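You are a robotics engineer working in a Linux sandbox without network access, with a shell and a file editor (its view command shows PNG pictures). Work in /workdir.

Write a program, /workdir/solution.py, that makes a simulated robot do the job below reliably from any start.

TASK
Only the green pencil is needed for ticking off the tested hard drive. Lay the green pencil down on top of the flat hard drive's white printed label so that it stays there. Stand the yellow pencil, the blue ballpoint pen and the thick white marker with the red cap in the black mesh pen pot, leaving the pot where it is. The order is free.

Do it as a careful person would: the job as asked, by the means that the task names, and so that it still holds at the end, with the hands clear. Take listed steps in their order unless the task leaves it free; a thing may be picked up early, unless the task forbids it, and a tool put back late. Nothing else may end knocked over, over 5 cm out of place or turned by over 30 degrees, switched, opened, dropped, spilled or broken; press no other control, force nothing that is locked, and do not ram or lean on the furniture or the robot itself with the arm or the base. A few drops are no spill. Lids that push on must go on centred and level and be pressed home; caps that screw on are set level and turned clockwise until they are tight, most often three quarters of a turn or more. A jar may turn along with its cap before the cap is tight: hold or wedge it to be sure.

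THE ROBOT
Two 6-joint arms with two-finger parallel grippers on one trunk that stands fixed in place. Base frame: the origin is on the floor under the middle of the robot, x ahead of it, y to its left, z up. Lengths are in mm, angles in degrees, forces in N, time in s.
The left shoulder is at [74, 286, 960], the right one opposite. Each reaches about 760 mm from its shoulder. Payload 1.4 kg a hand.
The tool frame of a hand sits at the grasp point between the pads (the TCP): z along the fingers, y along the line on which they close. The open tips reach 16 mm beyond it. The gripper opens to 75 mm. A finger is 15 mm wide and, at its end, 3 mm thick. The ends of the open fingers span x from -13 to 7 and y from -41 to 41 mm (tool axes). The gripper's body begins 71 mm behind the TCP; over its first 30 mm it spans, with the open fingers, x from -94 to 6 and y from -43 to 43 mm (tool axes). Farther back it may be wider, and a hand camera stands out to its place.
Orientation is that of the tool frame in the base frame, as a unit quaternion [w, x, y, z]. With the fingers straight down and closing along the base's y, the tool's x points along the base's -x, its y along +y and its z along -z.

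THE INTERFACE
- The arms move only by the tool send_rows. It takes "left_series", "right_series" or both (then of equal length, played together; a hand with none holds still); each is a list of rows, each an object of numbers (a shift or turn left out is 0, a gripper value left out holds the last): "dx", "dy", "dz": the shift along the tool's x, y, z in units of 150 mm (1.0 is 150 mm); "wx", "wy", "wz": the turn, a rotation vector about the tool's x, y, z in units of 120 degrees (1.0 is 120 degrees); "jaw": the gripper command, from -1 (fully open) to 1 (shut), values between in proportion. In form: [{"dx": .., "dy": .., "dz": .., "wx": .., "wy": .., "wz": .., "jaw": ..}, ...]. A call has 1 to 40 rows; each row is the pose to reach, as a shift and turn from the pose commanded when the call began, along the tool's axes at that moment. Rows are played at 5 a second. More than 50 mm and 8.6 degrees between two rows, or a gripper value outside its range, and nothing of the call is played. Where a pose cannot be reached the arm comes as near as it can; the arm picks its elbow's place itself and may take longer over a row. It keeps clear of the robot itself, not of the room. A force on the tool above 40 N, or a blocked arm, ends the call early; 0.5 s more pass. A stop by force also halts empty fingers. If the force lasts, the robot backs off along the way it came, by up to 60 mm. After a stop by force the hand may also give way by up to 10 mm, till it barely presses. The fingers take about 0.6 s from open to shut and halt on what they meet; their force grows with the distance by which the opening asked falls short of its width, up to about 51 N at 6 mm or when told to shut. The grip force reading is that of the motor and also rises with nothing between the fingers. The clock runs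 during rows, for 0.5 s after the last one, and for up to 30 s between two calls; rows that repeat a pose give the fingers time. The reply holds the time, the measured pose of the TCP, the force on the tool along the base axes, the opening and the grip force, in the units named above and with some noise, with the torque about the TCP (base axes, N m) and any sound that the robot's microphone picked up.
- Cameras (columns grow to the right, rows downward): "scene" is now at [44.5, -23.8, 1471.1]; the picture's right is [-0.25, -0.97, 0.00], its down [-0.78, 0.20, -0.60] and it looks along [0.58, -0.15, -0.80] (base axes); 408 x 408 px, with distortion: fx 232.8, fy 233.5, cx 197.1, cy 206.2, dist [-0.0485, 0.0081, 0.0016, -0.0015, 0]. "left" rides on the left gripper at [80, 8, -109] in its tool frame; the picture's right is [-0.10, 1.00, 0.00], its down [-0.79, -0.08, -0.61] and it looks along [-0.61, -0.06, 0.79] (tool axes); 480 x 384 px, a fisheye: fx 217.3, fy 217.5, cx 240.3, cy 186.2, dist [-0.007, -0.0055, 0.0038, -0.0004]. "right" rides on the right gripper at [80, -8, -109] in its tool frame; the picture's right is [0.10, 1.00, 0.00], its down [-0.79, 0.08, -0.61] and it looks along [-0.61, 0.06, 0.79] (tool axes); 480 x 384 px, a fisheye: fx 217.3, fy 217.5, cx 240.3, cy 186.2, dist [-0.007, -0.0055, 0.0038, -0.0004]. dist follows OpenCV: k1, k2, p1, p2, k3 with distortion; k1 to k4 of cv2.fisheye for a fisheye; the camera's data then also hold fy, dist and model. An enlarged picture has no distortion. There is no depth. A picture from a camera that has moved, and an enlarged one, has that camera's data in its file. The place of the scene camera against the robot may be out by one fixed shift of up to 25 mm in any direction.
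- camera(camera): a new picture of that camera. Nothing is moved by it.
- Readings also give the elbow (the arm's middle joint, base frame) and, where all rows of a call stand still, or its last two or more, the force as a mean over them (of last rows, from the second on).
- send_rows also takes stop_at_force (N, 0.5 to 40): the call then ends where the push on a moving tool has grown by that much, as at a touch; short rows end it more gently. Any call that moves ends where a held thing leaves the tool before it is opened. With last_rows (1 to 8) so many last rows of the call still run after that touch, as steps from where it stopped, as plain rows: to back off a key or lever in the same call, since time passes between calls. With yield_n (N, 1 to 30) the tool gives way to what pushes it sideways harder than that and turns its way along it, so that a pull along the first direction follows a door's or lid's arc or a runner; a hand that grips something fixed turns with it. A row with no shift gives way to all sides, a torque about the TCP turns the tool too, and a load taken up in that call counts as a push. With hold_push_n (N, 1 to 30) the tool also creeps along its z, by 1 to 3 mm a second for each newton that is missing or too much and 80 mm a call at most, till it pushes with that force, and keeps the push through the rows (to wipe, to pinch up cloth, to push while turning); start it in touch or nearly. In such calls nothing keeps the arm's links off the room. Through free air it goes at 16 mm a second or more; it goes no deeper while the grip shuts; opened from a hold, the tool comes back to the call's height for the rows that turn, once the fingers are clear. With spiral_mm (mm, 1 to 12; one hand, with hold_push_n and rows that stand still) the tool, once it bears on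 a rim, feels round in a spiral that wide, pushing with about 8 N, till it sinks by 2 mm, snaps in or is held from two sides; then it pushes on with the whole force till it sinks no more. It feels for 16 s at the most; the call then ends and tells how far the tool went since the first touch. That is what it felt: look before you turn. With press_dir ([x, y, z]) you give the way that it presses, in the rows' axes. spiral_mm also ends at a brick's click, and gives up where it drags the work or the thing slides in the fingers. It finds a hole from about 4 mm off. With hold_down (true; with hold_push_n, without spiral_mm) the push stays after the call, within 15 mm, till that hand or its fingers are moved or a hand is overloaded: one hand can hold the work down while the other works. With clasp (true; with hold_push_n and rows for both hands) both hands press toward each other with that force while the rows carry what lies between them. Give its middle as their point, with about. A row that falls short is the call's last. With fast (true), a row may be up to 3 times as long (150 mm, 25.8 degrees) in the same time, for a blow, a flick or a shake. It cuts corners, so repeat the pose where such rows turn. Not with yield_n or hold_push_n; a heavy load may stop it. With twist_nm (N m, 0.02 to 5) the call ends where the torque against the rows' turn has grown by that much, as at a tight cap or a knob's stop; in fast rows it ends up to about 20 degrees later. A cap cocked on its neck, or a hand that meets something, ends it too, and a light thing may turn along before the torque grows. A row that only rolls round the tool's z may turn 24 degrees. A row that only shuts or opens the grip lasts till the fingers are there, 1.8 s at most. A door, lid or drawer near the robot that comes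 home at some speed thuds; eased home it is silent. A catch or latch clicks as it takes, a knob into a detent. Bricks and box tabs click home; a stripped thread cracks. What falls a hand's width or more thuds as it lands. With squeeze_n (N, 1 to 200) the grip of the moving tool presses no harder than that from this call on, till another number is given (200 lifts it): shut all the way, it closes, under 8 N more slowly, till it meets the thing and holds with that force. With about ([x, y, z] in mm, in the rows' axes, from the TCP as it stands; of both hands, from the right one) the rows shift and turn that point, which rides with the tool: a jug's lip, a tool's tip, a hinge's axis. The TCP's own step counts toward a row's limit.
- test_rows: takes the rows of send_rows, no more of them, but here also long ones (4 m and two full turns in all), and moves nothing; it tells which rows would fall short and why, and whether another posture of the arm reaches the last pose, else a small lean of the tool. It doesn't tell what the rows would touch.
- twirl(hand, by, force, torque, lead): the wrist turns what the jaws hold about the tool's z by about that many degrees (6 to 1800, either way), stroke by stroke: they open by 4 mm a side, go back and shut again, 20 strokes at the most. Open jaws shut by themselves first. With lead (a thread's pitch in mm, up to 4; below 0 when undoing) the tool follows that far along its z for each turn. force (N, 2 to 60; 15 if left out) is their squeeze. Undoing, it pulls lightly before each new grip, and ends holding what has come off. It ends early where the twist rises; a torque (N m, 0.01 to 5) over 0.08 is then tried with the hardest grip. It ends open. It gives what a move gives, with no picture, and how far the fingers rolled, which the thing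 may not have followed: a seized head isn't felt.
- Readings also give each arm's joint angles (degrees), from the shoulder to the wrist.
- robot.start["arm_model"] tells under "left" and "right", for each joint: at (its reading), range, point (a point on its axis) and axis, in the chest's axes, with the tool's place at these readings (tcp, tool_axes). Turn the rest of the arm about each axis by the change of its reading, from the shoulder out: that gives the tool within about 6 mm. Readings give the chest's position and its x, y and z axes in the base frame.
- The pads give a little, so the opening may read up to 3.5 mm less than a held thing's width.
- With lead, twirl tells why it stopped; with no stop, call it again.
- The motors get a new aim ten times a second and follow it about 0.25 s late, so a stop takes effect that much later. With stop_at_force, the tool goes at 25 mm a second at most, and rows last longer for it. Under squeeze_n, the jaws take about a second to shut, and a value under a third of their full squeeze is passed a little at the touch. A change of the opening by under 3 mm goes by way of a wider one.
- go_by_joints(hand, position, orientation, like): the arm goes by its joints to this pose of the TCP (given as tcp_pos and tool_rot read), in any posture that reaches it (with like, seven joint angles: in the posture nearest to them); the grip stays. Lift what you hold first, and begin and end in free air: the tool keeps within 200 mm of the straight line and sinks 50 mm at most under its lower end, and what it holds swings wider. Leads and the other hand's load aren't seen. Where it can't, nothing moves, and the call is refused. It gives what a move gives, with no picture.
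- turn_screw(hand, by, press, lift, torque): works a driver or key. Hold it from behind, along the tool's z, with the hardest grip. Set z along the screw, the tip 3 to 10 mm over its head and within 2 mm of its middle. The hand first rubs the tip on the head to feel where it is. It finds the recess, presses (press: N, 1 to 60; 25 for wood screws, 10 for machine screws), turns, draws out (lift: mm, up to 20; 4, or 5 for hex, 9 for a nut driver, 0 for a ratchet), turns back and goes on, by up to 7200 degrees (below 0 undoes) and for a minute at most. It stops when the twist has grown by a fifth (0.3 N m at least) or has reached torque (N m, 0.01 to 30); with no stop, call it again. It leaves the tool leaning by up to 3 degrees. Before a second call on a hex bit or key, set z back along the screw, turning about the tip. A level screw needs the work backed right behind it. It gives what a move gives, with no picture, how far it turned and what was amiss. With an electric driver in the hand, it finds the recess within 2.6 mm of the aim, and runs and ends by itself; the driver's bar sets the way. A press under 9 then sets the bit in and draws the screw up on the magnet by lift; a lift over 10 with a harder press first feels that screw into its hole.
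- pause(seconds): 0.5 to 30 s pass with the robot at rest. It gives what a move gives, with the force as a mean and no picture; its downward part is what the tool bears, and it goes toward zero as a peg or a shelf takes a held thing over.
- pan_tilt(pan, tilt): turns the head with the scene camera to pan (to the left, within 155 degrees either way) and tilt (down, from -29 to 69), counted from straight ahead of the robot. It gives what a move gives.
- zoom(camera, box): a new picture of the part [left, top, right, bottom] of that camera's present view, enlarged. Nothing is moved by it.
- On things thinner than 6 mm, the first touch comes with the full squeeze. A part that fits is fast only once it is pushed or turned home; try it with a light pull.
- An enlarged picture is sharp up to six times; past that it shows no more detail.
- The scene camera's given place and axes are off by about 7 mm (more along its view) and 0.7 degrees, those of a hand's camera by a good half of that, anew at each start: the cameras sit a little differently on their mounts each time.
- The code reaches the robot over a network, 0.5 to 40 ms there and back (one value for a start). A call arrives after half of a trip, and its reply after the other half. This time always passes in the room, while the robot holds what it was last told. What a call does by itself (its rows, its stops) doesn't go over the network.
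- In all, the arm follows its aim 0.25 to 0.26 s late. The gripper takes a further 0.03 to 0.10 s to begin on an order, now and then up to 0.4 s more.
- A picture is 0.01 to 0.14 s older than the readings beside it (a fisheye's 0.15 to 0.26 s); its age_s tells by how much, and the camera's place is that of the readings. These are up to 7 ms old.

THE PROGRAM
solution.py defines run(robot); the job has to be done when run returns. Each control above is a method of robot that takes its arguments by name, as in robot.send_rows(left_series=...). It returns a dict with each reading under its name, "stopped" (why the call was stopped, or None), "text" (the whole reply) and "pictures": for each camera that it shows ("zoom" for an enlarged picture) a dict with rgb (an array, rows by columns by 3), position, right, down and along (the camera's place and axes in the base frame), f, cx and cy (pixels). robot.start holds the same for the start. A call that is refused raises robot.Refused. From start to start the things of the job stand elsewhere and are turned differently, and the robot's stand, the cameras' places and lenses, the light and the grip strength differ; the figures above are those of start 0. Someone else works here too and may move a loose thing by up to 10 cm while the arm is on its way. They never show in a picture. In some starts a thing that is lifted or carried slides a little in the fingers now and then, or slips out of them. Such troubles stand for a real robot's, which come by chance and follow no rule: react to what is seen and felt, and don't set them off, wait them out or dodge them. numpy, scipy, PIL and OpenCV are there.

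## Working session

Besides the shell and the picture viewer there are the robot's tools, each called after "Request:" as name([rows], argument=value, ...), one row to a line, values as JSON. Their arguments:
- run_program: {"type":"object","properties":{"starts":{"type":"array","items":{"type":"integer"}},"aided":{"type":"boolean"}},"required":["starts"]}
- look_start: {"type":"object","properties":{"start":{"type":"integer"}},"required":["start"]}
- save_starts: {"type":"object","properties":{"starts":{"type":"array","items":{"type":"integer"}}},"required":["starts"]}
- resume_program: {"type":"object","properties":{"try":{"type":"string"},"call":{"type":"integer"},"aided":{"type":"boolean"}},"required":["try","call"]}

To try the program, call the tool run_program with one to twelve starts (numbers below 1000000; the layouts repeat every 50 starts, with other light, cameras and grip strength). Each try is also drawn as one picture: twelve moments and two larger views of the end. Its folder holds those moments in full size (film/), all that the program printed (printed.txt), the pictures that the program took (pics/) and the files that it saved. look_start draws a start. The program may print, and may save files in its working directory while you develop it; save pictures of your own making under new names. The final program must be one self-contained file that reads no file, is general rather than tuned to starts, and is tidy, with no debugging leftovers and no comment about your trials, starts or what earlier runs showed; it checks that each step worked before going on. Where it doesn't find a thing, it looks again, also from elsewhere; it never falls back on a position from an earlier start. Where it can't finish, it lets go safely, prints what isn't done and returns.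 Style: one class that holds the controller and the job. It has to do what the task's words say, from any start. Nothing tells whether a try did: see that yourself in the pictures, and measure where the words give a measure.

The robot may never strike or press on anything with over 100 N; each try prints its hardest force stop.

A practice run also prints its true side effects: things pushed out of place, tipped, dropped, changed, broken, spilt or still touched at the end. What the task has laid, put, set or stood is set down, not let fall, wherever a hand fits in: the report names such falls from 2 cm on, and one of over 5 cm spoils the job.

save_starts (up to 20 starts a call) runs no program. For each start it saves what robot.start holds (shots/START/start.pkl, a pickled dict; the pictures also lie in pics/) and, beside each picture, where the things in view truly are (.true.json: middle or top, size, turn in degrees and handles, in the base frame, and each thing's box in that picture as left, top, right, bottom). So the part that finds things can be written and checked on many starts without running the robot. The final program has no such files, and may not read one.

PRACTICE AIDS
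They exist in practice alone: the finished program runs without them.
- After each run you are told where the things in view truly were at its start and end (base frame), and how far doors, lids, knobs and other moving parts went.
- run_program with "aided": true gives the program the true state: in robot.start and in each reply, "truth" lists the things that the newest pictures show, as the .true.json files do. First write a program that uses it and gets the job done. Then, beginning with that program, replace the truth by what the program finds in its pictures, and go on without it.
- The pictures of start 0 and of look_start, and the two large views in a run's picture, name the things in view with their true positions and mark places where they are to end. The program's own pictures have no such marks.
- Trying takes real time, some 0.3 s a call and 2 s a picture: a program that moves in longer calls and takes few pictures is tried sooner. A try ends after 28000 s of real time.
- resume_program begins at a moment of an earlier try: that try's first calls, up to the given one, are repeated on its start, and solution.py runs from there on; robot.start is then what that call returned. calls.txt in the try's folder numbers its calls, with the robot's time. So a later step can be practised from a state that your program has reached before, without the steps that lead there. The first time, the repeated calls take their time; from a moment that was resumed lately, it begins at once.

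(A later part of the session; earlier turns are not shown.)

```bash
cd /workdir; cat src/30_things.py src/40_grips.py
```

```text
# ---------------------------------------------------------------- finding things
# A pen's pose is (centre, direction); the direction points to its tip or cap.


def edge_field(grey):
    """The run of the edges in an image, as (cos, sin) of twice their angle, fading where they are weak."""
    across, down = (cv2.Sobel(blur(grey, 0.7), cv2.CV_32F, *order) / 8 for order in ((1, 0), (0, 1)))
    return np.dstack([down ** 2 - across ** 2, -2 * across * down]) / (across ** 2 + down ** 2 + 4e-4)[..., None]


def doubled(v):
    v = unit(v)
    return np.stack([v[..., 0] ** 2 - v[..., 1] ** 2, 2 * v[..., 0] * v[..., 1]], -1)


def colours(view):
    """How much each pixel shows of each colour that the things have, from 0 to 1."""
    if "colours" not in view:
        rgb = blur(view["rgb"].astype(np.float32), 0.6)
        lit = rgb[rgb.max(-1) > 6]
        cast = np.median(lit / lit.mean(-1, keepdims=True), axis=0) ** 0.6
        dark = min(np.percentile(lit.mean(-1), 35), 70)
        r, g, b = np.moveaxis(rgb / cast, -1, 0)
        low, high = np.minimum(np.minimum(r, g), b), np.maximum(np.maximum(r, g), b)
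        overexposed = 1 + np.clip((rgb.max(-1) - 200) / 50, 0, 1)

        def share(excess, start, full, of=np.maximum(high, blur(high, 3))):
            return np.clip((excess / (of + 15) - start) / (full - start), 0, 1)

        maps = dict(red=share(r - np.maximum(g, b) - (g - b).clip(0), 0.08, 0.38),
                    yellow=share((np.minimum(r, g) - b - (g - r).clip(0)) * overexposed, 0.18, 0.45),
                    green=share(g - np.maximum(r, b), 0.06, 0.28, high),
                    blue=share((b - np.maximum(r, g)) * overexposed, 0.09, 0.28),
                    white=np.clip((low - 1.8 * dark) / (dark + 20), 0, 1) * (1 - share(high - low, 0.2, 0.32)),
                    light=np.clip((high - 1.4 * dark) / (1.5 * dark + 15), 0, 1), vivid=share(high - low, 0.2, 0.4),
                    dark=blur(log_grey(view), 1.2) * -4, outline=edge_field(log_grey(view)))
        view["colours"] = {name: image.astype(np.float32) for name, image in maps.items()}
    return view["colours"]


def part_scores(view, kind, centres, directions, spacing=2.0, parts=None):
    """For each pose of a pen and each of its parts, how well the part stands out there (1 at best)."""
    pen, maps = PENS[kind], colours(view)
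    sideways = unit(np.cross(directions, centres - view["position"]))[..., None, :]
    scores = []
    for start, end, radius, colour, _ in parts or pen["parts"]:
        count = max(2, round((end - start) / spacing))
        beyond = np.arange(spacing / 2, 6, spacing)
        along = start + (np.arange(count) + 0.5) * (end - start) / count
        stations = np.concatenate([along, start - beyond, end + beyond]) - pen["length"] / 2
        axis = centres[..., None, :] + stations[:, None] * directions[..., None, :]
        middle = project(view, axis)
        side = project(view, axis + sideways) - middle

        def strips(name, offsets):
            return np.stack([sample(maps[name], middle + offset * side) for offset in offsets])

        if colour == "outline":
            run = doubled(middle[..., count - 1:count, :] - middle[..., :1, :])
            scores.append((strips(colour, (-radius, radius)) * run).sum(-1).mean(0)[..., :count].mean(-1))
            continue
        inner = strips(colour, np.array([-0.65, 0, 0.65]) * radius)
        if colour == "dark":
            ridge = inner.mean(0) - strips(colour, (-radius - 2.5, radius + 2.5)).max(0)
            scores.append(ridge.clip(0, 1)[..., :count].mean(-1))
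            continue
        if colour not in ("white", "light"):
            glare = strips("white", np.array([-0.65, 0, 0.65]) * radius)
            inner = np.maximum(inner, glare * np.maximum(inner.max(0), 0.25 * (colour == "green")))
        inner, outer = inner.mean(0), strips(colour, (-radius - 3, radius + 3)).mean(0)
        spill = inner[..., count:].sum(-1) * spacing / (end - start) * (0.6 if colour != "light" else 0)
        scores.append((inner - outer)[..., :count].mean(-1) - spill)
    return np.stack(scores, -1)


def pen_score(views, kind, centres, directions, spacing=2.0):
    weights = [part[4] for part in PENS[kind]["parts"]]
    return sum(part_scores(view, kind, centres, directions, spacing) @ weights for view in views) / len(views)


def climb(score, start, steps, rounds=6):
    """Pattern search for the greatest score(rows of parameters), with shrinking steps."""
    best, steps = np.array(start, float), np.array(steps, float)
    pattern = np.stack(combinations(*[(0, -1, 1)] * len(best)), -1)
    for _ in range(rounds):
        for _ in range(6):
            values = score(best + pattern * steps)
            best = best + pattern[values.argmax()] * steps
            if values.argmax() == 0:
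                break
        steps = steps * 0.6
    return best, values.max()


def settle_lying_pen(view, kind, centre, heading):
    """The best fit of a lying pen near a guess: a dict of centre, direction, score and the parts' scores."""
    def place(x):
        return centre + x[..., :1] * level(heading) + x[..., 1:2] * level(heading + 90), level(heading + x[..., 2])

    x, score = climb(lambda x: pen_score([view], kind, *place(x)), np.zeros(3), [2, 1, 1.2])
    return dict(centre=place(x)[0], direction=place(x)[1], score=score, parts=part_scores(view, kind, *place(x)))


def find_lying_pen(view, kind, farthest):
    """The pen as it lies on the bench, up to a greatest x; or None."""
    pen = PENS[kind]
    start, end, _, colour, _ = pen["parts"][0]
    image = colours(view)[colour]
    seeds = map_points(BENCH_Z + pen["radius"], 2).reshape(-1, 3)
    seeds = seeds[(sample(image, project(view, seeds)) > 0.3) & (seeds[:, 0] < farthest)]
    if len(seeds) == 0:
        return None
    flanks = [sum(sample(image, project(view, seeds + side * (pen["radius"] + 4) * level(angle))) for side in (-1, 1))
              for angle in (0, 45, 90, 135)]
    ridge = sample(image, project(view, seeds)) - np.min(flanks, 0) / 2
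    seeds = seeds[np.argsort(-ridge)[:3000:2]]
    angles = np.arange(0, 360, 4.0)
    centres = seeds[:, None] + level(angles) * (pen["length"] - start - end) / 2
    scores = pen_score([view], kind, centres, np.broadcast_to(level(angles), centres.shape), spacing=11.0)
    fits = []
    for _ in range(5):
        i, j = np.unravel_index(scores.argmax(), scores.shape)
        scores[(np.linalg.norm(centres - centres[i, j], axis=-1) < 25) & (level(angles) @ level(angles[j]) > 0)] = -1
        fits.append(settle_lying_pen(view, kind, centres[i, j], angles[j]))
    fits = [fit for fit in fits if fit["score"] > 0.45 and fit["parts"][1:].max() > 0.15]
    return max(fits, key=lambda fit: fit["score"], default=None)


def pencil_scale(view, pencil):
    """How long the pencil's painted part looks, as a share of its true length."""
    ends = []
    for station, inward in zip(PENCIL_PAINT, (1, -1)):
        along = station - PENS["green"]["length"] / 2 + inward * np.arange(-5, 12, 0.1)
        across = np.cross(UP, pencil["direction"]) * np.linspace(-1.5, 1.5, 5)[:, None, None]
        strip = pencil["centre"] + 3.3 * UP + along[:, None] * pencil["direction"] + across
        profile = sample(view["rgb"], project(view, strip)).mean(0)
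        gap = np.linalg.norm(profile - profile[-50:].mean(0), axis=-1)
        rise = (gap[:-20] - gap[20:]) / (gap[20:] + 40)
        near = slice(max(rise[:90].argmax() - 5, 0), rise[:90].argmax() + 25)
        slope = (-np.gradient(gap))[near].clip(0) ** 2
        ends.append(slope @ along[near] / (slope.sum() + 1e-9))
    return (ends[1] - ends[0]) / (PENCIL_PAINT[1] - PENCIL_PAINT[0])


def map_scale(view):
    """How large the top view shows things, by the pencils."""
    pencils = [find_lying_pen(view, kind, find_front_edge(view)[0] + WORK_DEPTH) for kind in ("yellow", "green")]
    scales = np.clip([pencil_scale(view, pencil) for pencil in pencils if pencil is not None], 0.95, 1.05)
    return (scales.sum() + 0.3) / (len(scales) + 0.3)


def find_pot(views):
    """The pot's middle on the bench and how well its two rings show there (1 at best)."""
    total = 0.0
    offsets = np.stack(np.meshgrid(np.arange(-44, 45.0), np.arange(-44, 45.0)), -1)
    for radius, height in POT_RINGS:
        points = map_points(height)
        band = np.exp(-0.5 * ((np.linalg.norm(offsets, axis=-1) - radius) / 1.2) ** 2)
        kernel = -doubled(offsets) * (band / band.sum())[..., None]
        for view in views:
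            field = edge_field(sample(log_grey(view), project(view, points))) * in_picture(view, points)[..., None]
            total = total + sum(cv2.filter2D(field[..., k], -1, kernel[..., k]) for k in (0, 1)) / (2 * len(views))
    points = map_points(BENCH_Z)
    i, j = np.unravel_index(total[1:-1, 1:-1].argmax(), np.subtract(total.shape, 2))
    shift = [peak_offset(total[i:i + 3, j + 1]), peak_offset(total[i + 1, j:j + 3]), 0]
    return points[i + 1, j + 1] + np.clip(shift, -1, 1), total[i + 1, j + 1]


def aimed_at_pot(view, pot):
    """A list of the view, turned so that it shows the pot right in its place; empty if it shows it elsewhere."""
    seen, score = find_pot([view])
    heading = bearing(pot - view["position"])
    beyond, aside = level(heading + np.array([0, 90])) @ (seen - pot)
    if score < 0.33 or abs(aside) > 4 or not -5 < beyond < 7.5:
        return []
    return [moved(view, view["position"], np.array([0, 0, heading - bearing(seen - view["position"]), 0, 0, 0]))]


def label_score(view, centres, headings):
    """How well the drive's label fits at each pose: evenly light inside, and darker just outside each of its sides."""
    def brightness(places):
        points = (centres[..., None, None, :] + places[..., :1] * level(headings)[..., None, None, :]
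                  + places[..., 1:] * level(headings + 90)[..., None, None, :])
        return sample(view["rgb"], project(view, points)).min(-1).astype(np.float32)

    def along_sides(depths):
        return brightness(np.concatenate([sides * LABEL_SIZE / 2 - depth * np.trunc(sides) for depth in depths], 1))

    steps = np.linspace(-0.85, 0.85, 12)
    sides = np.array([[np.roll([sign, step], axis) for step in steps] for axis in (0, 1) for sign in (-1, 1)])
    face = brightness(np.stack(combinations(steps, steps), -1)[None] * LABEL_SIZE / 2)
    white = np.percentile(face, 75, axis=-1, keepdims=True) + 5

    def shade(values):
        return (np.abs(values / white - 1) / 0.3 - 0.15).clip(0, 1).mean(-1)

    contrast = shade(along_sides((-1.5, -4))) - shade(along_sides((1.5, 4)))
    return (contrast.mean(-1) + contrast.min(-1)) / 2 - shade(face)[..., 0]


def settle_label(view, centre, heading):
    """The best fit of the label near a guess: a dict of centre, heading of its long side and score."""
    x, score = climb(lambda x: label_score(view, x[..., :3] * [1, 1, 0] + DRIVE_TOP * UP, x[..., 2]),
                     [centre[0], centre[1], heading], [2, 2, 3])
    return dict(centre=np.array([x[0], x[1], DRIVE_TOP]), heading=x[2], score=score)


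def find_label(view):
    """The label on the hard drive, or None."""
    points = map_points(DRIVE_TOP, 2)
    white = sample(colours(view)["white"], project(view, points))
    patches = blur(white, 10) - blur(white, 30)
    fits = []
    for i, j in np.argwhere((patches == ndimage.maximum_filter(patches, 15)) & (patches > 0.15)):
        x, y, headings = combinations(np.arange(-15, 16, 3), np.arange(-15, 16, 3), np.arange(0, 180, 6))
        centres = points[i, j] + np.stack([x, y, 0 * x], -1)
        best = label_score(view, centres, headings).argmax()
        fits.append(settle_label(view, centres[best], headings[best]))
    return max([fit for fit in fits if fit["score"] > 0.4], key=lambda fit: fit["score"], default=None)


def on_label(label, point):
    """A point's place along and across the label, from its middle."""
    return level(label["heading"] + np.array([0, 90])) @ (point - label["centre"])


def drive_points(label, height):
    along, across = combinations(*[np.linspace(-size / 2, size / 2, 16) for size in DRIVE_SIZE])
    offsets = np.stack([along, across], 1) @ level(label["heading"] + np.array([0, 90]))
    return label["centre"] * [1, 1, 0] + offsets + height * UP


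def shows_label(view, label):
    """Whether a view, in which the label may be partly hidden, shows it in the same place."""
    seen = settle_label(view, label["centre"], label["heading"])
    white = sample(colours(view)["white"], project(view, drive_points(label, DRIVE_TOP))).mean()
    return white > 0.2 and np.linalg.norm(seen["centre"] - label["centre"]) < 8


def pen_axis(kind, pen, spacing=4.0):
    half = PENS[kind]["length"] / 2
    return pen["centre"] + np.linspace(-half, half, round(2 * half / spacing))[:, None] * pen["direction"]


def standing_pose(kind, pot, foot, top):
    """Centre and way up of a pen in the pot, from its offsets (x, y) on the floor and at the height of the rim."""
    foot = pot + np.insert(foot, 2, POT_FLOOR - BENCH_Z, -1)
    up = unit(pot + np.insert(top, 2, POT_RIM - BENCH_Z, -1) - foot)
    return foot + up * PENS[kind]["length"] / 2, up


def crowding(kind, centres, directions, taken):
    """How deep a pen would reach into the pens in taken."""
    others = cKDTree(np.concatenate([pen_axis(*item) for item in taken.items()] + [np.zeros((1, 3))]))
    line = centres[..., None, :] + np.linspace(-60, 60, 5)[:, None] * directions[..., None, :]
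    return (PENS[kind]["radius"] + 5 - others.query(line)[0]).clip(0).mean(-1)


def find_standing_pen(views, kind, pot, taken):
    """The best fit of a pen that stands in the pot, apart from the pens in taken: centre, direction and score."""
    room = POT_INSIDE - PENS[kind]["radius"] + 1

    def score(x, sign, spacing):
        centres, ups = standing_pose(kind, pot, x[..., :2], x[..., 2:])
        foot, top = np.linalg.norm(x[..., :2], axis=-1), np.linalg.norm(x[..., 2:], axis=-1)
        misplaced = crowding(kind, centres, ups, taken) + (foot - room - 2).clip(0) + (top - room).clip(0)
        return pen_score(views, kind, centres, sign * ups, spacing) - 0.05 * misplaced + 0.001 * top

    disc = np.stack(combinations(np.arange(-32, 33, 8), np.arange(-32, 33, 8)), -1)
    disc = disc[np.linalg.norm(disc, axis=1) <= room + 1]
    radius, angle = combinations(np.array([0.3, 0.6, 0.8, 0.98]) * room, np.arange(0, 360, 9))
    tops = radius[:, None] * level(angle)[:, :2]
    starts = np.hstack([np.repeat(disc, len(tops), 0), np.tile(tops, (len(disc), 1))])
    fits = []
    for sign in (-1, 1):
        start = starts[score(starts, sign, 10.0).argmax()]
        x, value = climb(lambda x: score(x, sign, 4.0), start, [4, 4, 2, 2], rounds=4)
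        centre, up = standing_pose(kind, pot, x[:2], x[2:])
        fits.append(dict(centre=centre, direction=sign * up, score=value))
    return max(fits, key=lambda fit: fit["score"])


def find_leaning_pen(views, kind, pot, taken):
    """The same for a pen that hardly shows: it is sought only leaning on the rim, and rather far from the others."""
    angle, foot, top = combinations(np.arange(0, 360, 2), (16, 20, 24), (31, 33))
    out = level(angle)[:, :2]
    centres, ups = standing_pose(kind, pot, foot[:, None] * out, top[:, None] * out)
    scores = pen_score(views, kind, centres, -ups)
    company = sum(np.exp(-np.linalg.norm(centres - pen["centre"], axis=1) / 30) for pen in taken.values())
    best = (scores - 0.5 * company).argmax()
    return dict(centre=centres[best], direction=-ups[best], score=scores[best])


def find_held_pen(views, kind, pen, grip, axes):
    """The best fit of a pen near where it is taken to be, if it may have shifted or swung about the grip; None unless
    it shows there from two sides. Its outline counts too, as its colours fade against a light background."""
    across = np.cross(pen["direction"], axes[:, 1])
    outline = [(12, PENS[kind]["length"] - 16, PENS[kind]["radius"], "outline", 1.0)]

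    def place(x):
        spin = turn(x[..., 3:4] * axes[:, 1] + x[..., 4:5] * across)
        shift = x[..., :3] @ np.stack([pen["direction"], axes[:, 1], across])
        return grip + shift + apply(spin, pen["centre"] - grip), apply(spin, pen["direction"])

    def shown(x, spacing):
        return np.array([0.65 * pen_score([view], kind, *place(x), spacing)
                         + 0.35 * part_scores(view, kind, *place(x), spacing, outline)[..., 0] for view in views])

    def score(x, spacing):
        return shown(x, spacing).mean(0) - ((x / [150, 130, 130, 300, 40]) ** 2).sum(-1)

    shifts = np.arange(-28, 29, 4)
    starts = np.stack(combinations([0], shifts, shifts, np.arange(-48, 49, 4), [-4, 0, 4]), -1)
    scores, fits = score(starts, 14.0), []
    for _ in range(3):
        start = starts[scores.argmax()]
        scores[np.abs(starts - start).max(1) < 9] = -1
        fits.append(climb(lambda x: score(x, 4.0), start, [6, 2, 2, 1.5, 1.5], rounds=5))
    x, value = max(fits, key=lambda fit: fit[1])
    if parallax([view for view, clear in zip(views, shown(x, 4.0) > 0.36) if clear], grip) < 0.4:
        return None
    return dict(centre=place(x)[0], direction=place(x)[1], score=value)


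def find_front_edge(view):
    """The bench's front edge, as x at y = 0 and its slope: the farthest long straight line before the things."""
    rise = np.abs(np.gradient(blur(sample(log_grey(view), project(view, map_points(BENCH_Z))), 1.0), axis=0))
    x, slope = np.meshgrid(np.arange(300, 500.0), np.linspace(-0.06, 0.06, 41), indexing="ij")
    y = np.arange(-420, 421, 10.0)
    rows = x[..., None] + slope[..., None] * y - MAP_CORNER[0]
    strength = np.percentile(sample(rise, np.stack([y - MAP_CORNER[1] + 0 * rows, rows], -1)), 25, axis=-1)
    i = np.nonzero(strength.max(1) > 0.6 * strength.max())[0].max()
    return x[i, 0], slope[0, strength[i].argmax()]


def find_clutter(view, known, edge):
    """Points on the outside of whatever may stand where the top view shows neither bare bench nor a known thing."""
    def disc(size):
        return cv2.getStructuringElement(cv2.MORPH_ELLIPSE, (size, size))

    grey = blur(log_grey(view), 1.2)
    sharp = np.hypot(*np.gradient(grey))
    points = map_points(BENCH_Z)
    bench = points[..., 0] > edge[0] + edge[1] * points[..., 1] + 6
    shown = cv2.erode((view["rgb"].max(-1) > 0).astype(np.uint8), disc(9)) > 0
    busy = (sharp > 5.5 * np.median(sharp[bench & shown])) | (colours(view)["vivid"] > 0.5) | ~shown
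    spared = np.zeros(grey.shape, np.uint8)
    for outline in known:
        cv2.fillConvexPoly(spared, cv2.convexHull(project(view, outline).astype(np.int32)), 1)
    mask = (busy & bench & (cv2.dilate(spared, disc(19)) == 0)).astype(np.uint8)
    _, labels, stats, _ = cv2.connectedComponentsWithStats(mask)
    mask &= (stats[:, cv2.CC_STAT_AREA] > 220)[labels]
    mask = ndimage.binary_fill_holes(cv2.morphologyEx(mask, cv2.MORPH_CLOSE, disc(15)))
    mask = cv2.morphologyEx(mask.astype(np.uint8), cv2.MORPH_OPEN, disc(11))
    grid = np.stack([map_points(BENCH_Z + height, 8) for height in range(0, 140, 8)], 2)
    pixels = project(view, grid).clip(0, np.subtract(mask.shape[::-1], 1))
    solid = np.logical_and.accumulate(sample(mask, pixels) > 0, axis=2)
    return grid[solid & ~ndimage.binary_erosion(solid, border_value=1)]


# ---------------------------------------------------------------- the hand and its grips
# A grip is a dict of hand, kind, cost, the opening to come with, and the pen's centre and direction in tool axes.


def hand_balls(opening, grip=None):
    """The hand, with the pen in it, as rows of (x, y, z, radius) in tool axes."""
    balls = [[x, y, -86, 18] for x in (-78, -44, -10) for y in (-28, 0, 28)]
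    balls += [[-44, 0, -118, 32], [-44, 0, -145, 32], [15, 0, -125, 14], [48, 0, -120, 14], [*CAMERA_AT, 22]]
    for z in (13, 6, -2, -12, -24, -38, -54):
        low, high, thick = (np.interp(-z, -FINGER[:, 0], FINGER[:, k]) for k in (1, 2, 3))
        balls += [[x, side * (opening + thick) / 2, z, thick / 2]
                  for x in np.linspace(low + thick / 2, high - thick / 2, 3) for side in (-1, 1)]
    if grip is not None:
        balls += [[*point, PENS[grip["kind"]]["radius"]] for point in pen_axis(grip["kind"], grip, 9)]
    return np.array(balls)


def grips(kind, stations, skews=(0,)):
    """Grips of a lying pen with the fingertips on the ground; stations are (place, end that faces the camera). With a
    skew, the fingers come down turned by that much, and the pen swings into line as they shut."""
    pen, pitches = PENS[kind], (-45, -38, -30, -20, -10, 0, 10, 20, 29, 37)
    for skew, hand, (station, end), pitch in product(skews, OTHER, stations, pitches):
        sin, cos = np.sin(np.radians(pitch)), np.cos(np.radians(pitch))
        x = -2 - 5 * np.clip(pitch / 15, -1, 1)
        corner = FINGER[0, 1] if pitch > 0 else FINGER[0, 2]
        point = np.array([x, 0, FINGER[0, 0] - (pen["radius"] - (x - corner) * sin) / cos])
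        direction = end * np.array([cos, 0, sin])
        yield dict(hand=hand, kind=kind, point=point, end=end, skew=skew, cost=(pitch / 25) ** 2 + abs(skew) / 4,
                   opening=2 * pen["radius"] + 16 + abs(skew) / 2.5, direction=direction,
                   centre=point + (pen["length"] / 2 - station) * direction)


def swung(pen, grip, angle):
    """A lying pen's pose once it has swung about the place where it is gripped."""
    arm, direction = (grip["centre"] - grip["point"]) @ grip["direction"], turn(angle * UP) @ pen["direction"]
    return dict(centre=pen["centre"] + arm * (direction - pen["direction"]), direction=direction)


def holding_poses(grip, centres, directions, fingers):
    """Tool poses that bring the gripped pen to the given poses, with the fingers pointing the given way."""
    def frame(first, second):
        second = unit(second - (second * first).sum(-1, keepdims=True) * first)
        return np.stack([first, second, np.cross(first, second)], -1)

    axes = frame(directions, fingers) @ frame(grip["direction"], UP).T
    return centres - apply(axes, grip["centre"]), axes


def shortfall(room, wanted, least):
    """A cost that is 0 with the wanted room, 1 with the least, and endless below that."""
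    return np.where(room < least, np.inf, ((wanted - room).clip(0) / (wanted - least)) ** 2)


def pot_slots(kinds, others, front, breadth):
    """The best ways for the first of these pens to stand in the pot such that the rest find room too: offsets on the
    floor and at the rim, and costs. Others are (offsets at the SLOT_LEVELS, radius). The marker stands by itself and
    needs the most room for the fingers, so it is best at the front. The thin pens lean over till they meet the rim.
    The round one would roll along it unless its foot is near the middle; the long pencil's foot would slide if it
    leant that much. They go in on a SLANT, which is a share of their lean."""
    radius, upright = PENS[kinds[0]]["radius"], kinds[0] == "marker"
    room = POT_INSIDE - radius
    if upright:
        angle, foot = combinations(np.arange(0, 360, 8), (0, 8, 14, 19))
        top = rest = foot + 2
        cost = 4 * (0.6 - level(angle)[:, :2] @ front).clip(0) ** 3
    else:
        angle, foot, top = combinations(np.arange(0, 360, 6), np.arange(3, 19, 3), room - np.array([6, 8, 10]))
        rest = np.full(len(top), room)
        cost = ((room - top) / 7) ** 2 + 2 * shortfall(top - foot, 16, 7.5)
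        cost += 12 * (foot / (room - foot)) ** 2 if kinds[0] == "blue" else ((foot - 17) / 4) ** 2
    foot, top, rest = (offset[:, None] * level(angle)[:, :2] for offset in (foot, top, rest))
    way_in, let_go, resting = (foot[:, None] + SLOT_LEVELS * lean[:, None]
                               for lean in (SLANT * (top - foot), top - foot, rest - foot))
    for line, other_radius in others:
        for own in (way_in, let_go, resting):
            gap = np.linalg.norm(own - line, axis=-1).min(-1) - radius - other_radius
            cost = cost + (1 + 0.8 * radius) * ((11 - gap).clip(0) / 11) ** 2 + 10 * (-gap).clip(0)
    best = np.argsort(cost)[:breadth]
    if kinds[1:]:
        cost[best] += [pot_slots(kinds[1:], [*others, (resting[i], radius)], front, 3)[2].min() for i in best]
    return foot[best], top[best], cost[best]


def distance_to(obstacles, points):
    """Distance from points to the nearest obstacle, given as (tree of points, radius), up to about 100 mm."""
    return np.min([tree.query(points, distance_upper_bound=radius + 100)[0] - radius for tree, radius in obstacles],
                  axis=0).clip(max=100)


def screened(eyes, points, centres, radii):
    """For each eye, the share of the points that balls hide from it."""
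    rays, offsets = points - eyes[..., None, :], centres - eyes[..., None, :]
    along = (unit(rays) @ np.swapaxes(offsets, -1, -2)).clip(0)
    in_line = (offsets ** 2).sum(-1)[..., None, :] - along ** 2 < radii ** 2
    return (in_line & (along < np.linalg.norm(rays, axis=-1, keepdims=True))).any(-1).mean(-1)


def between(start, goal, share):
    """The pose a share of the straight way from one pose to another."""
    return start[0] + share * (goal[0] - start[0]), turn(share * rotvec(goal[1] @ start[1].T)) @ start[1]
```

```bash
cd /workdir; sed -n 1,380p src/50_job.py
```

```text
class PenTidier:
    """The controller and the job. Poses are (TCP, tool axes) in the map's frame, unless said to be as read."""

    def __init__(self, robot):
        self.robot, self.now = robot, robot.start
        self.aim = {hand: self.reading(hand) for hand in OTHER}
        self.error = {hand: (np.zeros(3), np.eye(3)) for hand in OTHER}
        self.mount = {hand: np.zeros(3) for hand in OTHER}
        self.held = dict.fromkeys(OTHER)
        self.placed = set()
        self.scene, self.scene_lift, self.map, self.bench, self.edge = None, 0.0, None, None, None
        self.pot, self.pot_seen, self.pot_checked = None, False, False
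        self.label, self.lying, self.standing, self.clutter = None, {}, {}, np.zeros((0, 3))
        self.tries, self.grips_tried = Counter(), Counter()
        self.random = np.random.default_rng(0)

    # ------------------------------------------------------------ where the arms are

    def reading(self, hand):
        w, x, y, z = self.now[hand + "_tool_rot"]
        return np.array(self.now[hand + "_tcp_pos"], float), Rotation.from_quat([x, y, z, w]).as_matrix()

    def pose(self, hand):
        (tcp, axes), (shift, spin) = self.reading(hand), self.error[hand]
        return tcp + shift, spin @ axes

    def as_read(self, hand, tcp, axes):
        shift, spin = self.error[hand]
        return tcp - shift, spin.T @ axes

    def opening(self, hand):
        return self.now[hand + "_gripper_width"]

    def lag(self, hand):
        """How far a hand has stayed above its command."""
        return self.reading(hand)[0][2] - self.aim[hand][0][2]

    def reach_cost(self, hand, tcp, axes):
        return 4 * shortfall(inverse(hand, *self.as_read(hand, tcp, axes))[1], 12, 2.5)

    def body(self, hand, tcp, axes, balls):
        """Centres and radii of the balls of a hand and its arm."""
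        q, _ = inverse(hand, *self.as_read(hand, tcp, axes))
        elbow, knuckle, wrist, yaw_axis = forward(hand, q)[2]
        arm = [wrist, wrist - 45 * yaw_axis] + [knuckle + k * (elbow - knuckle) for k in np.linspace(0, 1, 5)]
        centres = [tcp[..., None, :] + apply(axes[..., None, :, :], balls[:, :3]),
                   np.stack(arm, -2) + self.error[hand][0]]
        return np.concatenate(centres, -2), np.concatenate([balls[:, 3], ARM_BALLS])

    def present_body(self, hand):
        return self.body(hand, *self.pose(hand), hand_balls(self.opening(hand)))

    def obstacles(self, hand, but=(), other_poses=()):
        """What a hand has to keep clear of, but for the things named; the other arm counts where it is and will be."""
        other = OTHER[hand]
        groups = [(self.clutter, 6.0)]
        for pose in [self.pose(other), *other_poses]:
            centres, radii = self.body(other, *pose, hand_balls(self.opening(other), self.held[other]))
            groups += [(centres[radii < 30], 35.0), (centres[radii >= 30], 60.0)]
        groups += [(pen_axis(kind, pen, 3)[2:-2], PENS[kind]["radius"] + BERTH.get(kind, 0))
                   for kind, pen in {**self.lying, **self.standing}.items() if kind not in but]
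        if self.pot is not None:
            angle, height = combinations(np.arange(0, 360, 6), np.arange(0, POT_RIM - BENCH_Z - 1, 6))
            groups.append((self.pot + 39 * level(angle) + height[:, None] * UP, 3.0))
        if self.label is not None and "drive" not in but:
            groups.append((drive_points(self.label, DRIVE_TOP - 3), 3.0))
        radii = sorted({radius for points, radius in groups if len(points)})
        return [(cKDTree(np.concatenate([points for points, r in groups if r == radius])), radius) for radius in radii]

    def clearance(self, hand, tcp, axes, balls, obstacles, landing=False):
        """The least gap between the arm and the obstacles or the bench. In a landing, the fingers may meet the bench,
        and the thicker parts need more room, as the hand sways."""
        centres, radii = self.body(hand, tcp, axes, balls)
        to_things = distance_to(obstacles, centres) - 8 * (landing & (radii > 6))
        to_bench = centres[..., 2] - BENCH_Z + 50 * (landing & (radii < 12))
        return (np.minimum(to_things, to_bench) - radii).min(-1)

    # ------------------------------------------------------------ moving

    def send(self, hand, poses, opening=None, **options):
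        """Plays poses as the motors read them."""
        jaw = {} if opening is None else {"jaw": float(1 - 2 * opening / FULL_OPENING)}
        poses = [within_reach(hand, *pose) for pose in poses]
        for first in range(0, len(poses), 40):
            tcp, axes = self.aim[hand]
            steps = [np.concatenate([axes.T @ (p - tcp) / 150, rotvec(axes.T @ a) / 120]).tolist()
                     for p, a in poses[first:first + 40]]
            rows = [dict(zip(("dx", "dy", "dz", "wx", "wy", "wz"), step), **jaw) for step in steps]
            self.now = self.robot.send_rows(**{hand + "_series": rows}, **options)
            self.aim[hand] = self.reading(hand) if self.now["stopped"] else poses[first:first + 40][-1]
            self.check_grips()
            if self.now["stopped"]:
                raise RuntimeError(self.now["stopped"])

    def check_grips(self):
        for hand, grip in self.held.items():
            if grip is not None and self.opening(hand) < 2:
                self.held[hand], self.pot_checked = None, False
                raise RuntimeError(f"the {hand} hand has lost the {PENS[grip['kind']]['name']}")

    def set_opening(self, hand, opening):
        self.send(hand, [self.aim[hand]] * 3, opening, squeeze_n=SQUEEZE)

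    def slide(self, hand, goal, step=12.0):
        """Goes straight to a pose, keeping the lead that the command has over the lagging arm."""
        aim, here, goal = self.aim[hand], self.reading(hand), self.as_read(hand, *goal)
        end = aim[0] + goal[0] - here[0], goal[1] @ here[1].T @ aim[1]
        count = int(max(np.linalg.norm(end[0] - aim[0]) / step, np.linalg.norm(rotvec(end[1] @ aim[1].T)) / 3)) + 1
        self.send(hand, [between(aim, end, min(k / count, 1)) for k in range(1, count + 2)])

    def shift(self, hand, by, step=12.0):
        tcp, axes = self.pose(hand)
        self.slide(hand, (tcp + by, axes), step)

    def route(self, hand, goal):
        """Joint angles along a clear way to a pose: straight in the joints, or by one or two places between."""
        start, end = inverse(hand, *self.aim[hand])[0], inverse(hand, *self.as_read(hand, *goal))[0]
        balls, obstacles = hand_balls(self.opening(hand), self.held[hand]), self.obstacles(hand)
        shift, spin = self.error[hand]
        for count, spread in ((1, 0), (60, 10), (200, 25)):
            corners = start + np.array([0, 0.3, 0.7, 1])[:, None] * (end - start) + np.zeros((count, 4, 6))
            detour = self.random.normal(0, spread, (count, 1, 6)) + self.random.normal(0, spread / 2, (count, 2, 6))
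            corners[:, 1:3] = (corners[:, 1:3] + detour - [0, spread / 2, 0, 0, 0, 0]).clip(*(JOINT_RANGE + [2, -2]).T)
            share = np.linspace(0, 1, 11)[:, None]
            q = (corners[:, :-1, None] * (1 - share) + corners[:, 1:, None] * share).reshape(count, -1, 6)
            tcp, axes, _ = forward(hand, q)
            gaps = self.clearance(hand, tcp + shift, spin @ axes, balls, obstacles)
            from_ends = np.linalg.norm(tcp[:, :, None] - tcp[:1, None, [0, -1]], axis=-1)
            wanted = (gaps[:1, None, [0, -1]] - 3 + from_ends / 4).min(-1).clip(max=35)
            lack = (wanted - gaps).clip(0).max(-1) + (NEAREST_X - tcp[..., 0]).clip(0).max(-1) * (self.map is not None)
            cost = 10 * lack + np.linalg.norm(np.diff(corners, axis=1), axis=-1).sum(-1)
            if self.held[hand] is not None:
                cost += 2 * (30 - self.from_edge(tcp)).clip(0).mean(-1)
            if lack[cost.argmin()] < (12 if spread == 25 else 3):
                return corners[cost.argmin()]
        return None

    def travel(self, hand, goals, opening=None):
        """Goes to the first of the poses to which there is a clear way."""
        corners = next((way for goal in goals if (way := self.route(hand, goal)) is not None), None)
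        if corners is None:
            raise RuntimeError(f"no clear way for the {hand} arm")
        way = np.concatenate([np.linspace(a, b, 120) for a, b in zip(corners, corners[1:])])
        tcp, axes, _ = forward(hand, ndimage.uniform_filter1d(np.pad(way, ((20, 20), (0, 0)), "edge"), 31, axis=0))
        turns = np.linalg.norm(rotvec(axes[1:] @ axes[:-1].transpose(0, 2, 1)), axis=1)
        pace = 1.0 if self.held[hand] is None else 0.75
        rows = np.cumsum(np.maximum(np.linalg.norm(np.diff(tcp, axis=0), axis=1) / 38, turns / 6.8) / pace)
        share = np.linspace(0, 1, int(rows[-1] * 1.15) + 3)[1:]
        picks = np.searchsorted(rows, rows[-1] * (0.75 * share + 0.25 * share ** 2 * (3 - 2 * share)))
        picks = [*np.minimum(picks + 1, len(tcp) - 1), -1]
        self.send(hand, [(tcp[i], axes[i]) for i in picks], opening)

    def park(self, hand):
        """Raises a hand out of the scene camera's view of the bench, with its fingertips before the wall."""
        side = np.sign(ARM_BASE[hand][1])
        (shift, spin), tcp = self.error[hand], np.array([470, 450 * side, 1170])
        if np.linalg.norm(self.reading(hand)[0] - tcp) > 30:
            opening = FULL_OPENING if self.held[hand] is None else None
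            self.travel(hand, [(tcp + shift, spin @ tool_axes(np.array(15 * side), np.array(100)))], opening)

    def come_down(self, hand, goal, heights, way=UP):
        """Goes to the given heights over a pose in turn, along a way that may slant."""
        for height in heights:
            self.slide(hand, (goal[0] + height * way, goal[1]))
            if self.lag(hand) > 17:
                raise RuntimeError(f"something is in the way of the {hand} hand")

    def touch_down(self, hand, goal, heights, way=UP):
        """Comes down, at last in small steps, till the hand stalls for longer than friction makes it; then eases off.
        A stall high over the goal has to last longer, and till the command lies well below the hand."""
        self.come_down(hand, goal, heights, way)
        height, missed = self.pose(hand)[0][2] - goal[0][2], 0.0
        while missed < 4 + np.clip(height - 5, 0, 5) or height > 3 and self.lag(hand) < 10:
            if height < -24:
                raise RuntimeError(f"the {hand} hand met nothing to set down on")
            self.shift(hand, -2.5 * (way if height > 0 else UP))
            before, height = height, self.pose(hand)[0][2] - goal[0][2]
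            missed = missed + 2.5 - (before - height) if before - height < 0.9 else 0.0
        self.shift(hand, (missed - 1) * UP)

    # ------------------------------------------------------------ looking

    def scene_view(self, box):
        view = as_view(self.robot.zoom(camera="scene", box=[float(v) for v in box])["pictures"]["zoom"])
        return dict(view, position=view["position"] + self.scene_lift * UP)

    def hand_view(self, hand, box=None):
        if box is None:
            view = as_view(self.robot.camera(camera=hand)["pictures"][hand])
        else:
            view = as_view(self.robot.zoom(camera=hand, box=[float(v) for v in box])["pictures"]["zoom"])
        return dict(view, position=view["position"] + view["axes"] @ self.mount[hand])

    def on_map(self, hand, view):
        shift, spin = self.error[hand]
        return moved(view, self.reading(hand)[0], np.concatenate([rotvec(spin), shift]))

    def measure_mount(self, hand):
        """Finds where the hand's camera truly sits from where it shows the fingertips."""
        view, (tcp, axes) = self.hand_view(hand, [155, 85, 325, 255]), self.reading(hand)
        tips = tcp + (TIP_CORNER + [0, self.opening(hand) / 2, 0]) * [[1, -1, 1], [1, 1, 1]] @ axes.T
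        pixels = [finger_tip(view, guess) for guess in project(view, tips)]
        if all(pixel is not None for pixel in pixels):
            self.mount[hand] = least_squares(
                lambda x: (project(dict(view, position=view["position"] + view["axes"] @ x), tips) - pixels).ravel(),
                np.zeros(3), bounds=(-16, 16)).x

    def look(self, hand):
        """A picture of the hand's camera, fitted to the map by the bench's grain, which tells where the hand is.
        None if it does not fit."""
        raw = self.hand_view(hand)
        hidden = own_hand_mask(raw, *self.reading(hand), self.opening(hand))
        for doubt in (16, 90) if hand in self.placed else (90,):
            change = register(self.on_map(hand, raw), hidden, self.bench, self.pose(hand)[0], doubt)
            if change is not None:
                shift, spin = self.error[hand]
                self.error[hand] = shift + change[3:], turn(change[:3]) @ spin
                self.placed.add(hand)
                return self.on_map(hand, raw)
        return None

    def look_from_higher(self, hand):
        """A second look; where that does not fit the map either, the hand is taken to be off as it was before."""
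        tcp, axes = self.pose(hand)
        self.shift(hand, 65 * UP)
        view = self.look(hand) or self.on_map(hand, self.hand_view(hand))
        self.come_down(hand, (tcp, axes), [30, 0])
        return view

    def survey(self):
        """Maps the bench with the arms out of view and finds the things on it."""
        for hand in sorted(OTHER, key=lambda hand: -self.pose(hand)[0][2]):
            self.park(hand)
        self.now = self.robot.pan_tilt(pan=0, tilt=52)
        scene = as_view(self.robot.camera(camera="scene")["pictures"]["scene"])
        self.scene = dict(scene, position=scene["position"] + self.scene_lift * UP)
        tiles = [self.scene_view(box) for box in tile_boxes(self.scene)]
        if self.map is None:
            for hand in OTHER:
                self.measure_mount(hand)
            self.scene_lift = (scene["position"][2] - BENCH_Z) * (1 / map_scale(top_view(tiles)) - 1)
            for view in [self.scene, *tiles]:
                view["position"] = view["position"] + self.scene_lift * UP
        self.map = top_view(tiles)
        self.bench = grain(log_grey(self.map), self.map["rgb"].max(-1) > 0)
        self.edge = find_front_edge(self.map)
        self.pot_seen = self.note_pot([self.map])
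        self.label, self.lying = None, {}
        self.note_things(self.map)

    def missing(self):
        """The names of the things that are still needed but not found."""
        at_hand = [*self.lying, *self.standing, *(grip["kind"] for grip in self.held.values() if grip)]
        return ([kind for kind in JOB if kind not in at_hand] + ["pot"] * (not self.pot_seen)
                + ["label"] * (self.label is None))

    def note_things(self, view):
        """Seeks the label and the lying pens in a view, as far as they are not found yet."""
        self.label = self.label or find_label(view)
        for kind in JOB:
            if kind in self.missing():
                self.note_lying_pen(view, kind)
        self.clutter = find_clutter(self.map, self.outlines(), self.edge)

    def outlines(self):
        """For each known thing, points that span it."""
        outlines = [np.concatenate([pen_axis(kind, pen, 40) + PENS[kind]["radius"] * level(angle)
                                    for angle in range(0, 360, 45)])
                    for kind, pen in {**self.lying, **self.standing}.items()]
        if self.pot is not None:
            outlines.append(self.pot_space(146))
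        if self.label is not None:
            outlines.append(np.concatenate([drive_points(self.label, z) for z in (BENCH_Z, DRIVE_TOP)]))
        return outlines

    def pot_space(self, height):
        angle, z = combinations(np.arange(0, 360, 20), (0, height))
        return self.pot + POT_OUTSIDE * level(angle) + z[:, None] * UP

    def note_pot(self, views):
        """Whether the views show the pot. If it has been moved, the pens in it go along and have to be checked."""
        pot, score = find_pot(views)
        if score > 0.33 and (self.pot is None or np.linalg.norm(pot - self.pot) > 3):
            for pen in self.standing.values():
                pen["centre"] = pen["centre"] + pot - self.pot
            self.pot, self.pot_checked = pot, False
        return score > 0.33

    def from_pot(self, kind, pen):
        return np.inf if self.pot is None else np.linalg.norm((pen_axis(kind, pen) - self.pot)[:, :2], axis=1).min()

    def note_lying_pen(self, view, kind):
        """Seeks a lying pen. One that stands in the pot looks much like one that lies right behind it."""
        pen = find_lying_pen(view, kind, self.edge[0] + WORK_DEPTH)
        if pen is None or self.from_pot(kind, pen) < POT_INSIDE:
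            return
        if self.label is not None:
            eye = view["position"]
            raised = on_plane(eye, pen["centre"] - eye, DRIVE_TOP + PENS[kind]["radius"])
            if (np.abs(on_label(self.label, raised)) < DRIVE_SIZE / 2).all():
                pen = settle_lying_pen(view, kind, raised, bearing(pen["direction"]))
        self.lying[kind] = pen

    def check_lying_pen(self, view, kind):
        """Checks a pen's pose by a hand's view. Where the map disagrees, the pen may lie on top of something."""
        pen, eye, fits = self.lying[kind], self.scene["position"], []
        for rise in (0, 4, 8, 12, 16):
            mapped = dict(pen, centre=on_plane(eye, pen["centre"] - eye, pen["centre"][2] + rise))
            seen = settle_lying_pen(view, kind, mapped["centre"], bearing(pen["direction"]))
            astray = np.linalg.norm(pen_axis(kind, seen) - pen_axis(kind, mapped), axis=1).max()
            if seen["score"] > 0.4 and astray < 18:
                fits.append((max(astray, 5) + rise / 2, seen if astray > 7 else mapped))
        if not fits:
            raise RuntimeError(f"the {PENS[kind]['name']} is not where it was")
        self.lying[kind] = min(fits, key=lambda fit: fit[0])[1]

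    def viewpoints(self, hand, points, eyes, other_poses):
        """Poses from which a hand sees the points, past the other arm and from another side than the eyes; the best
        comes first."""
        middle = points.mean(0) * [1, 1, 0]
        azimuth, glance, distance, height, tilt = combinations(
            np.arange(-150, 151, 10), (-24, 0, 24), np.arange(180, 521, 30), np.arange(990, 1151, 40),
            np.arange(10, 61, 10))
        eye = middle - distance[:, None] * level(azimuth) + height[:, None] * UP
        axes = tool_axes(azimuth + glance, tilt)
        tcp = eye - axes @ CAMERA_AT
        cost = self.reach_cost(hand, tcp, axes) + shortfall(tcp[:, 0], NEAREST_X + 40, NEAREST_X + 15)
        cost += np.hypot(distance, height - points[:, 2].mean()) / 70 + (glance / 30) ** 2
        cost += self.random.uniform(0, 0.6, len(cost))
        for other in eyes:
            cost += 8 * (level(azimuth) @ level(bearing(middle - other))) ** 6
        tcp, axes, eye, cost = (values[np.isfinite(cost)] for values in (tcp, axes, eye, cost))
        rays = (points - eye[:, None]) @ axes
        rise = np.degrees(np.arctan2(-rays[..., 0], rays[..., 2]))
        cost += 3 * shortfall(rise.min(-1), 12, -6) + 3 * shortfall(-rise.max(-1), -46, -60)
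        tcp, axes, eye, rays, cost = (values[np.argsort(cost)[:1400]] for values in (tcp, axes, eye, rays, cost))
        balls = hand_balls(FULL_OPENING)
        cost += 5 * shortfall(self.clearance(hand, tcp, axes, balls, self.obstacles(hand, (), other_poses)), 60, 25)
        cost += 20 * screened(eye, points, *self.present_body(OTHER[hand]))
        fingers = balls[balls[:, 3] < 14]
        cost += 20 * screened(CAMERA_AT, CAMERA_AT + rays, fingers[:, :3], fingers[:, 3] + 4)
        return [(tcp[i], axes[i]) for i in np.argsort(cost)[:40:5] if np.isfinite(cost[i])]

    def watch(self, hand, points, eyes, other_poses=()):
        """A look of a hand at the points, or None."""
        poses = self.viewpoints(hand, points, eyes, other_poses)
        if not poses:
            return None
        self.travel(hand, poses, FULL_OPENING)
        return self.look(hand)

    def pot_views(self, points, other_poses=()):
        """Enlarged views of points at the pot from different sides: the scene camera's, unless an arm hides them, and
        at least two of the free hands. Views that do not show the pot in its place are left out."""
        views = []
        if sum(screened(self.scene["position"], points, *self.present_body(hand)) for hand in OTHER) < 0.3:
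            views += aimed_at_pot(self.scene_view(zoom_box(self.scene, points)), self.pot)
        eyes, wanted = [view["position"] for view in views], len(views) + 2
        for hand in (self.free_hands() * 5)[:5]:
            view = self.watch(hand, points, eyes, other_poses)
            eyes.append(self.pose(hand)[0] + self.pose(hand)[1] @ CAMERA_AT)
            if view is not None:
                views += aimed_at_pot(self.on_map(hand, self.hand_view(hand, zoom_box(view, points))), self.pot)
            if len(views) >= wanted and parallax(views, self.pot) > 0.55:
                break
        if len(views) < 2:
            raise RuntimeError("the pot does not show where it was")
        return views

    def free_hands(self):
        return [hand for hand in OTHER if self.held[hand] is None]

    def check_pot(self):
        """Finds which pens stand in the pot, and how. The black one hardly shows among the others: it is kept."""
        views = self.pot_views(self.pot_space(175))
        kinds = [kind for kind in FOR_THE_POT if kind in self.standing or kind in self.missing()
                 or kind in self.lying and self.from_pot(kind, self.lying[kind]) < 2 * POT_OUTSIDE]
        for kind in ["red", *kinds]:
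```

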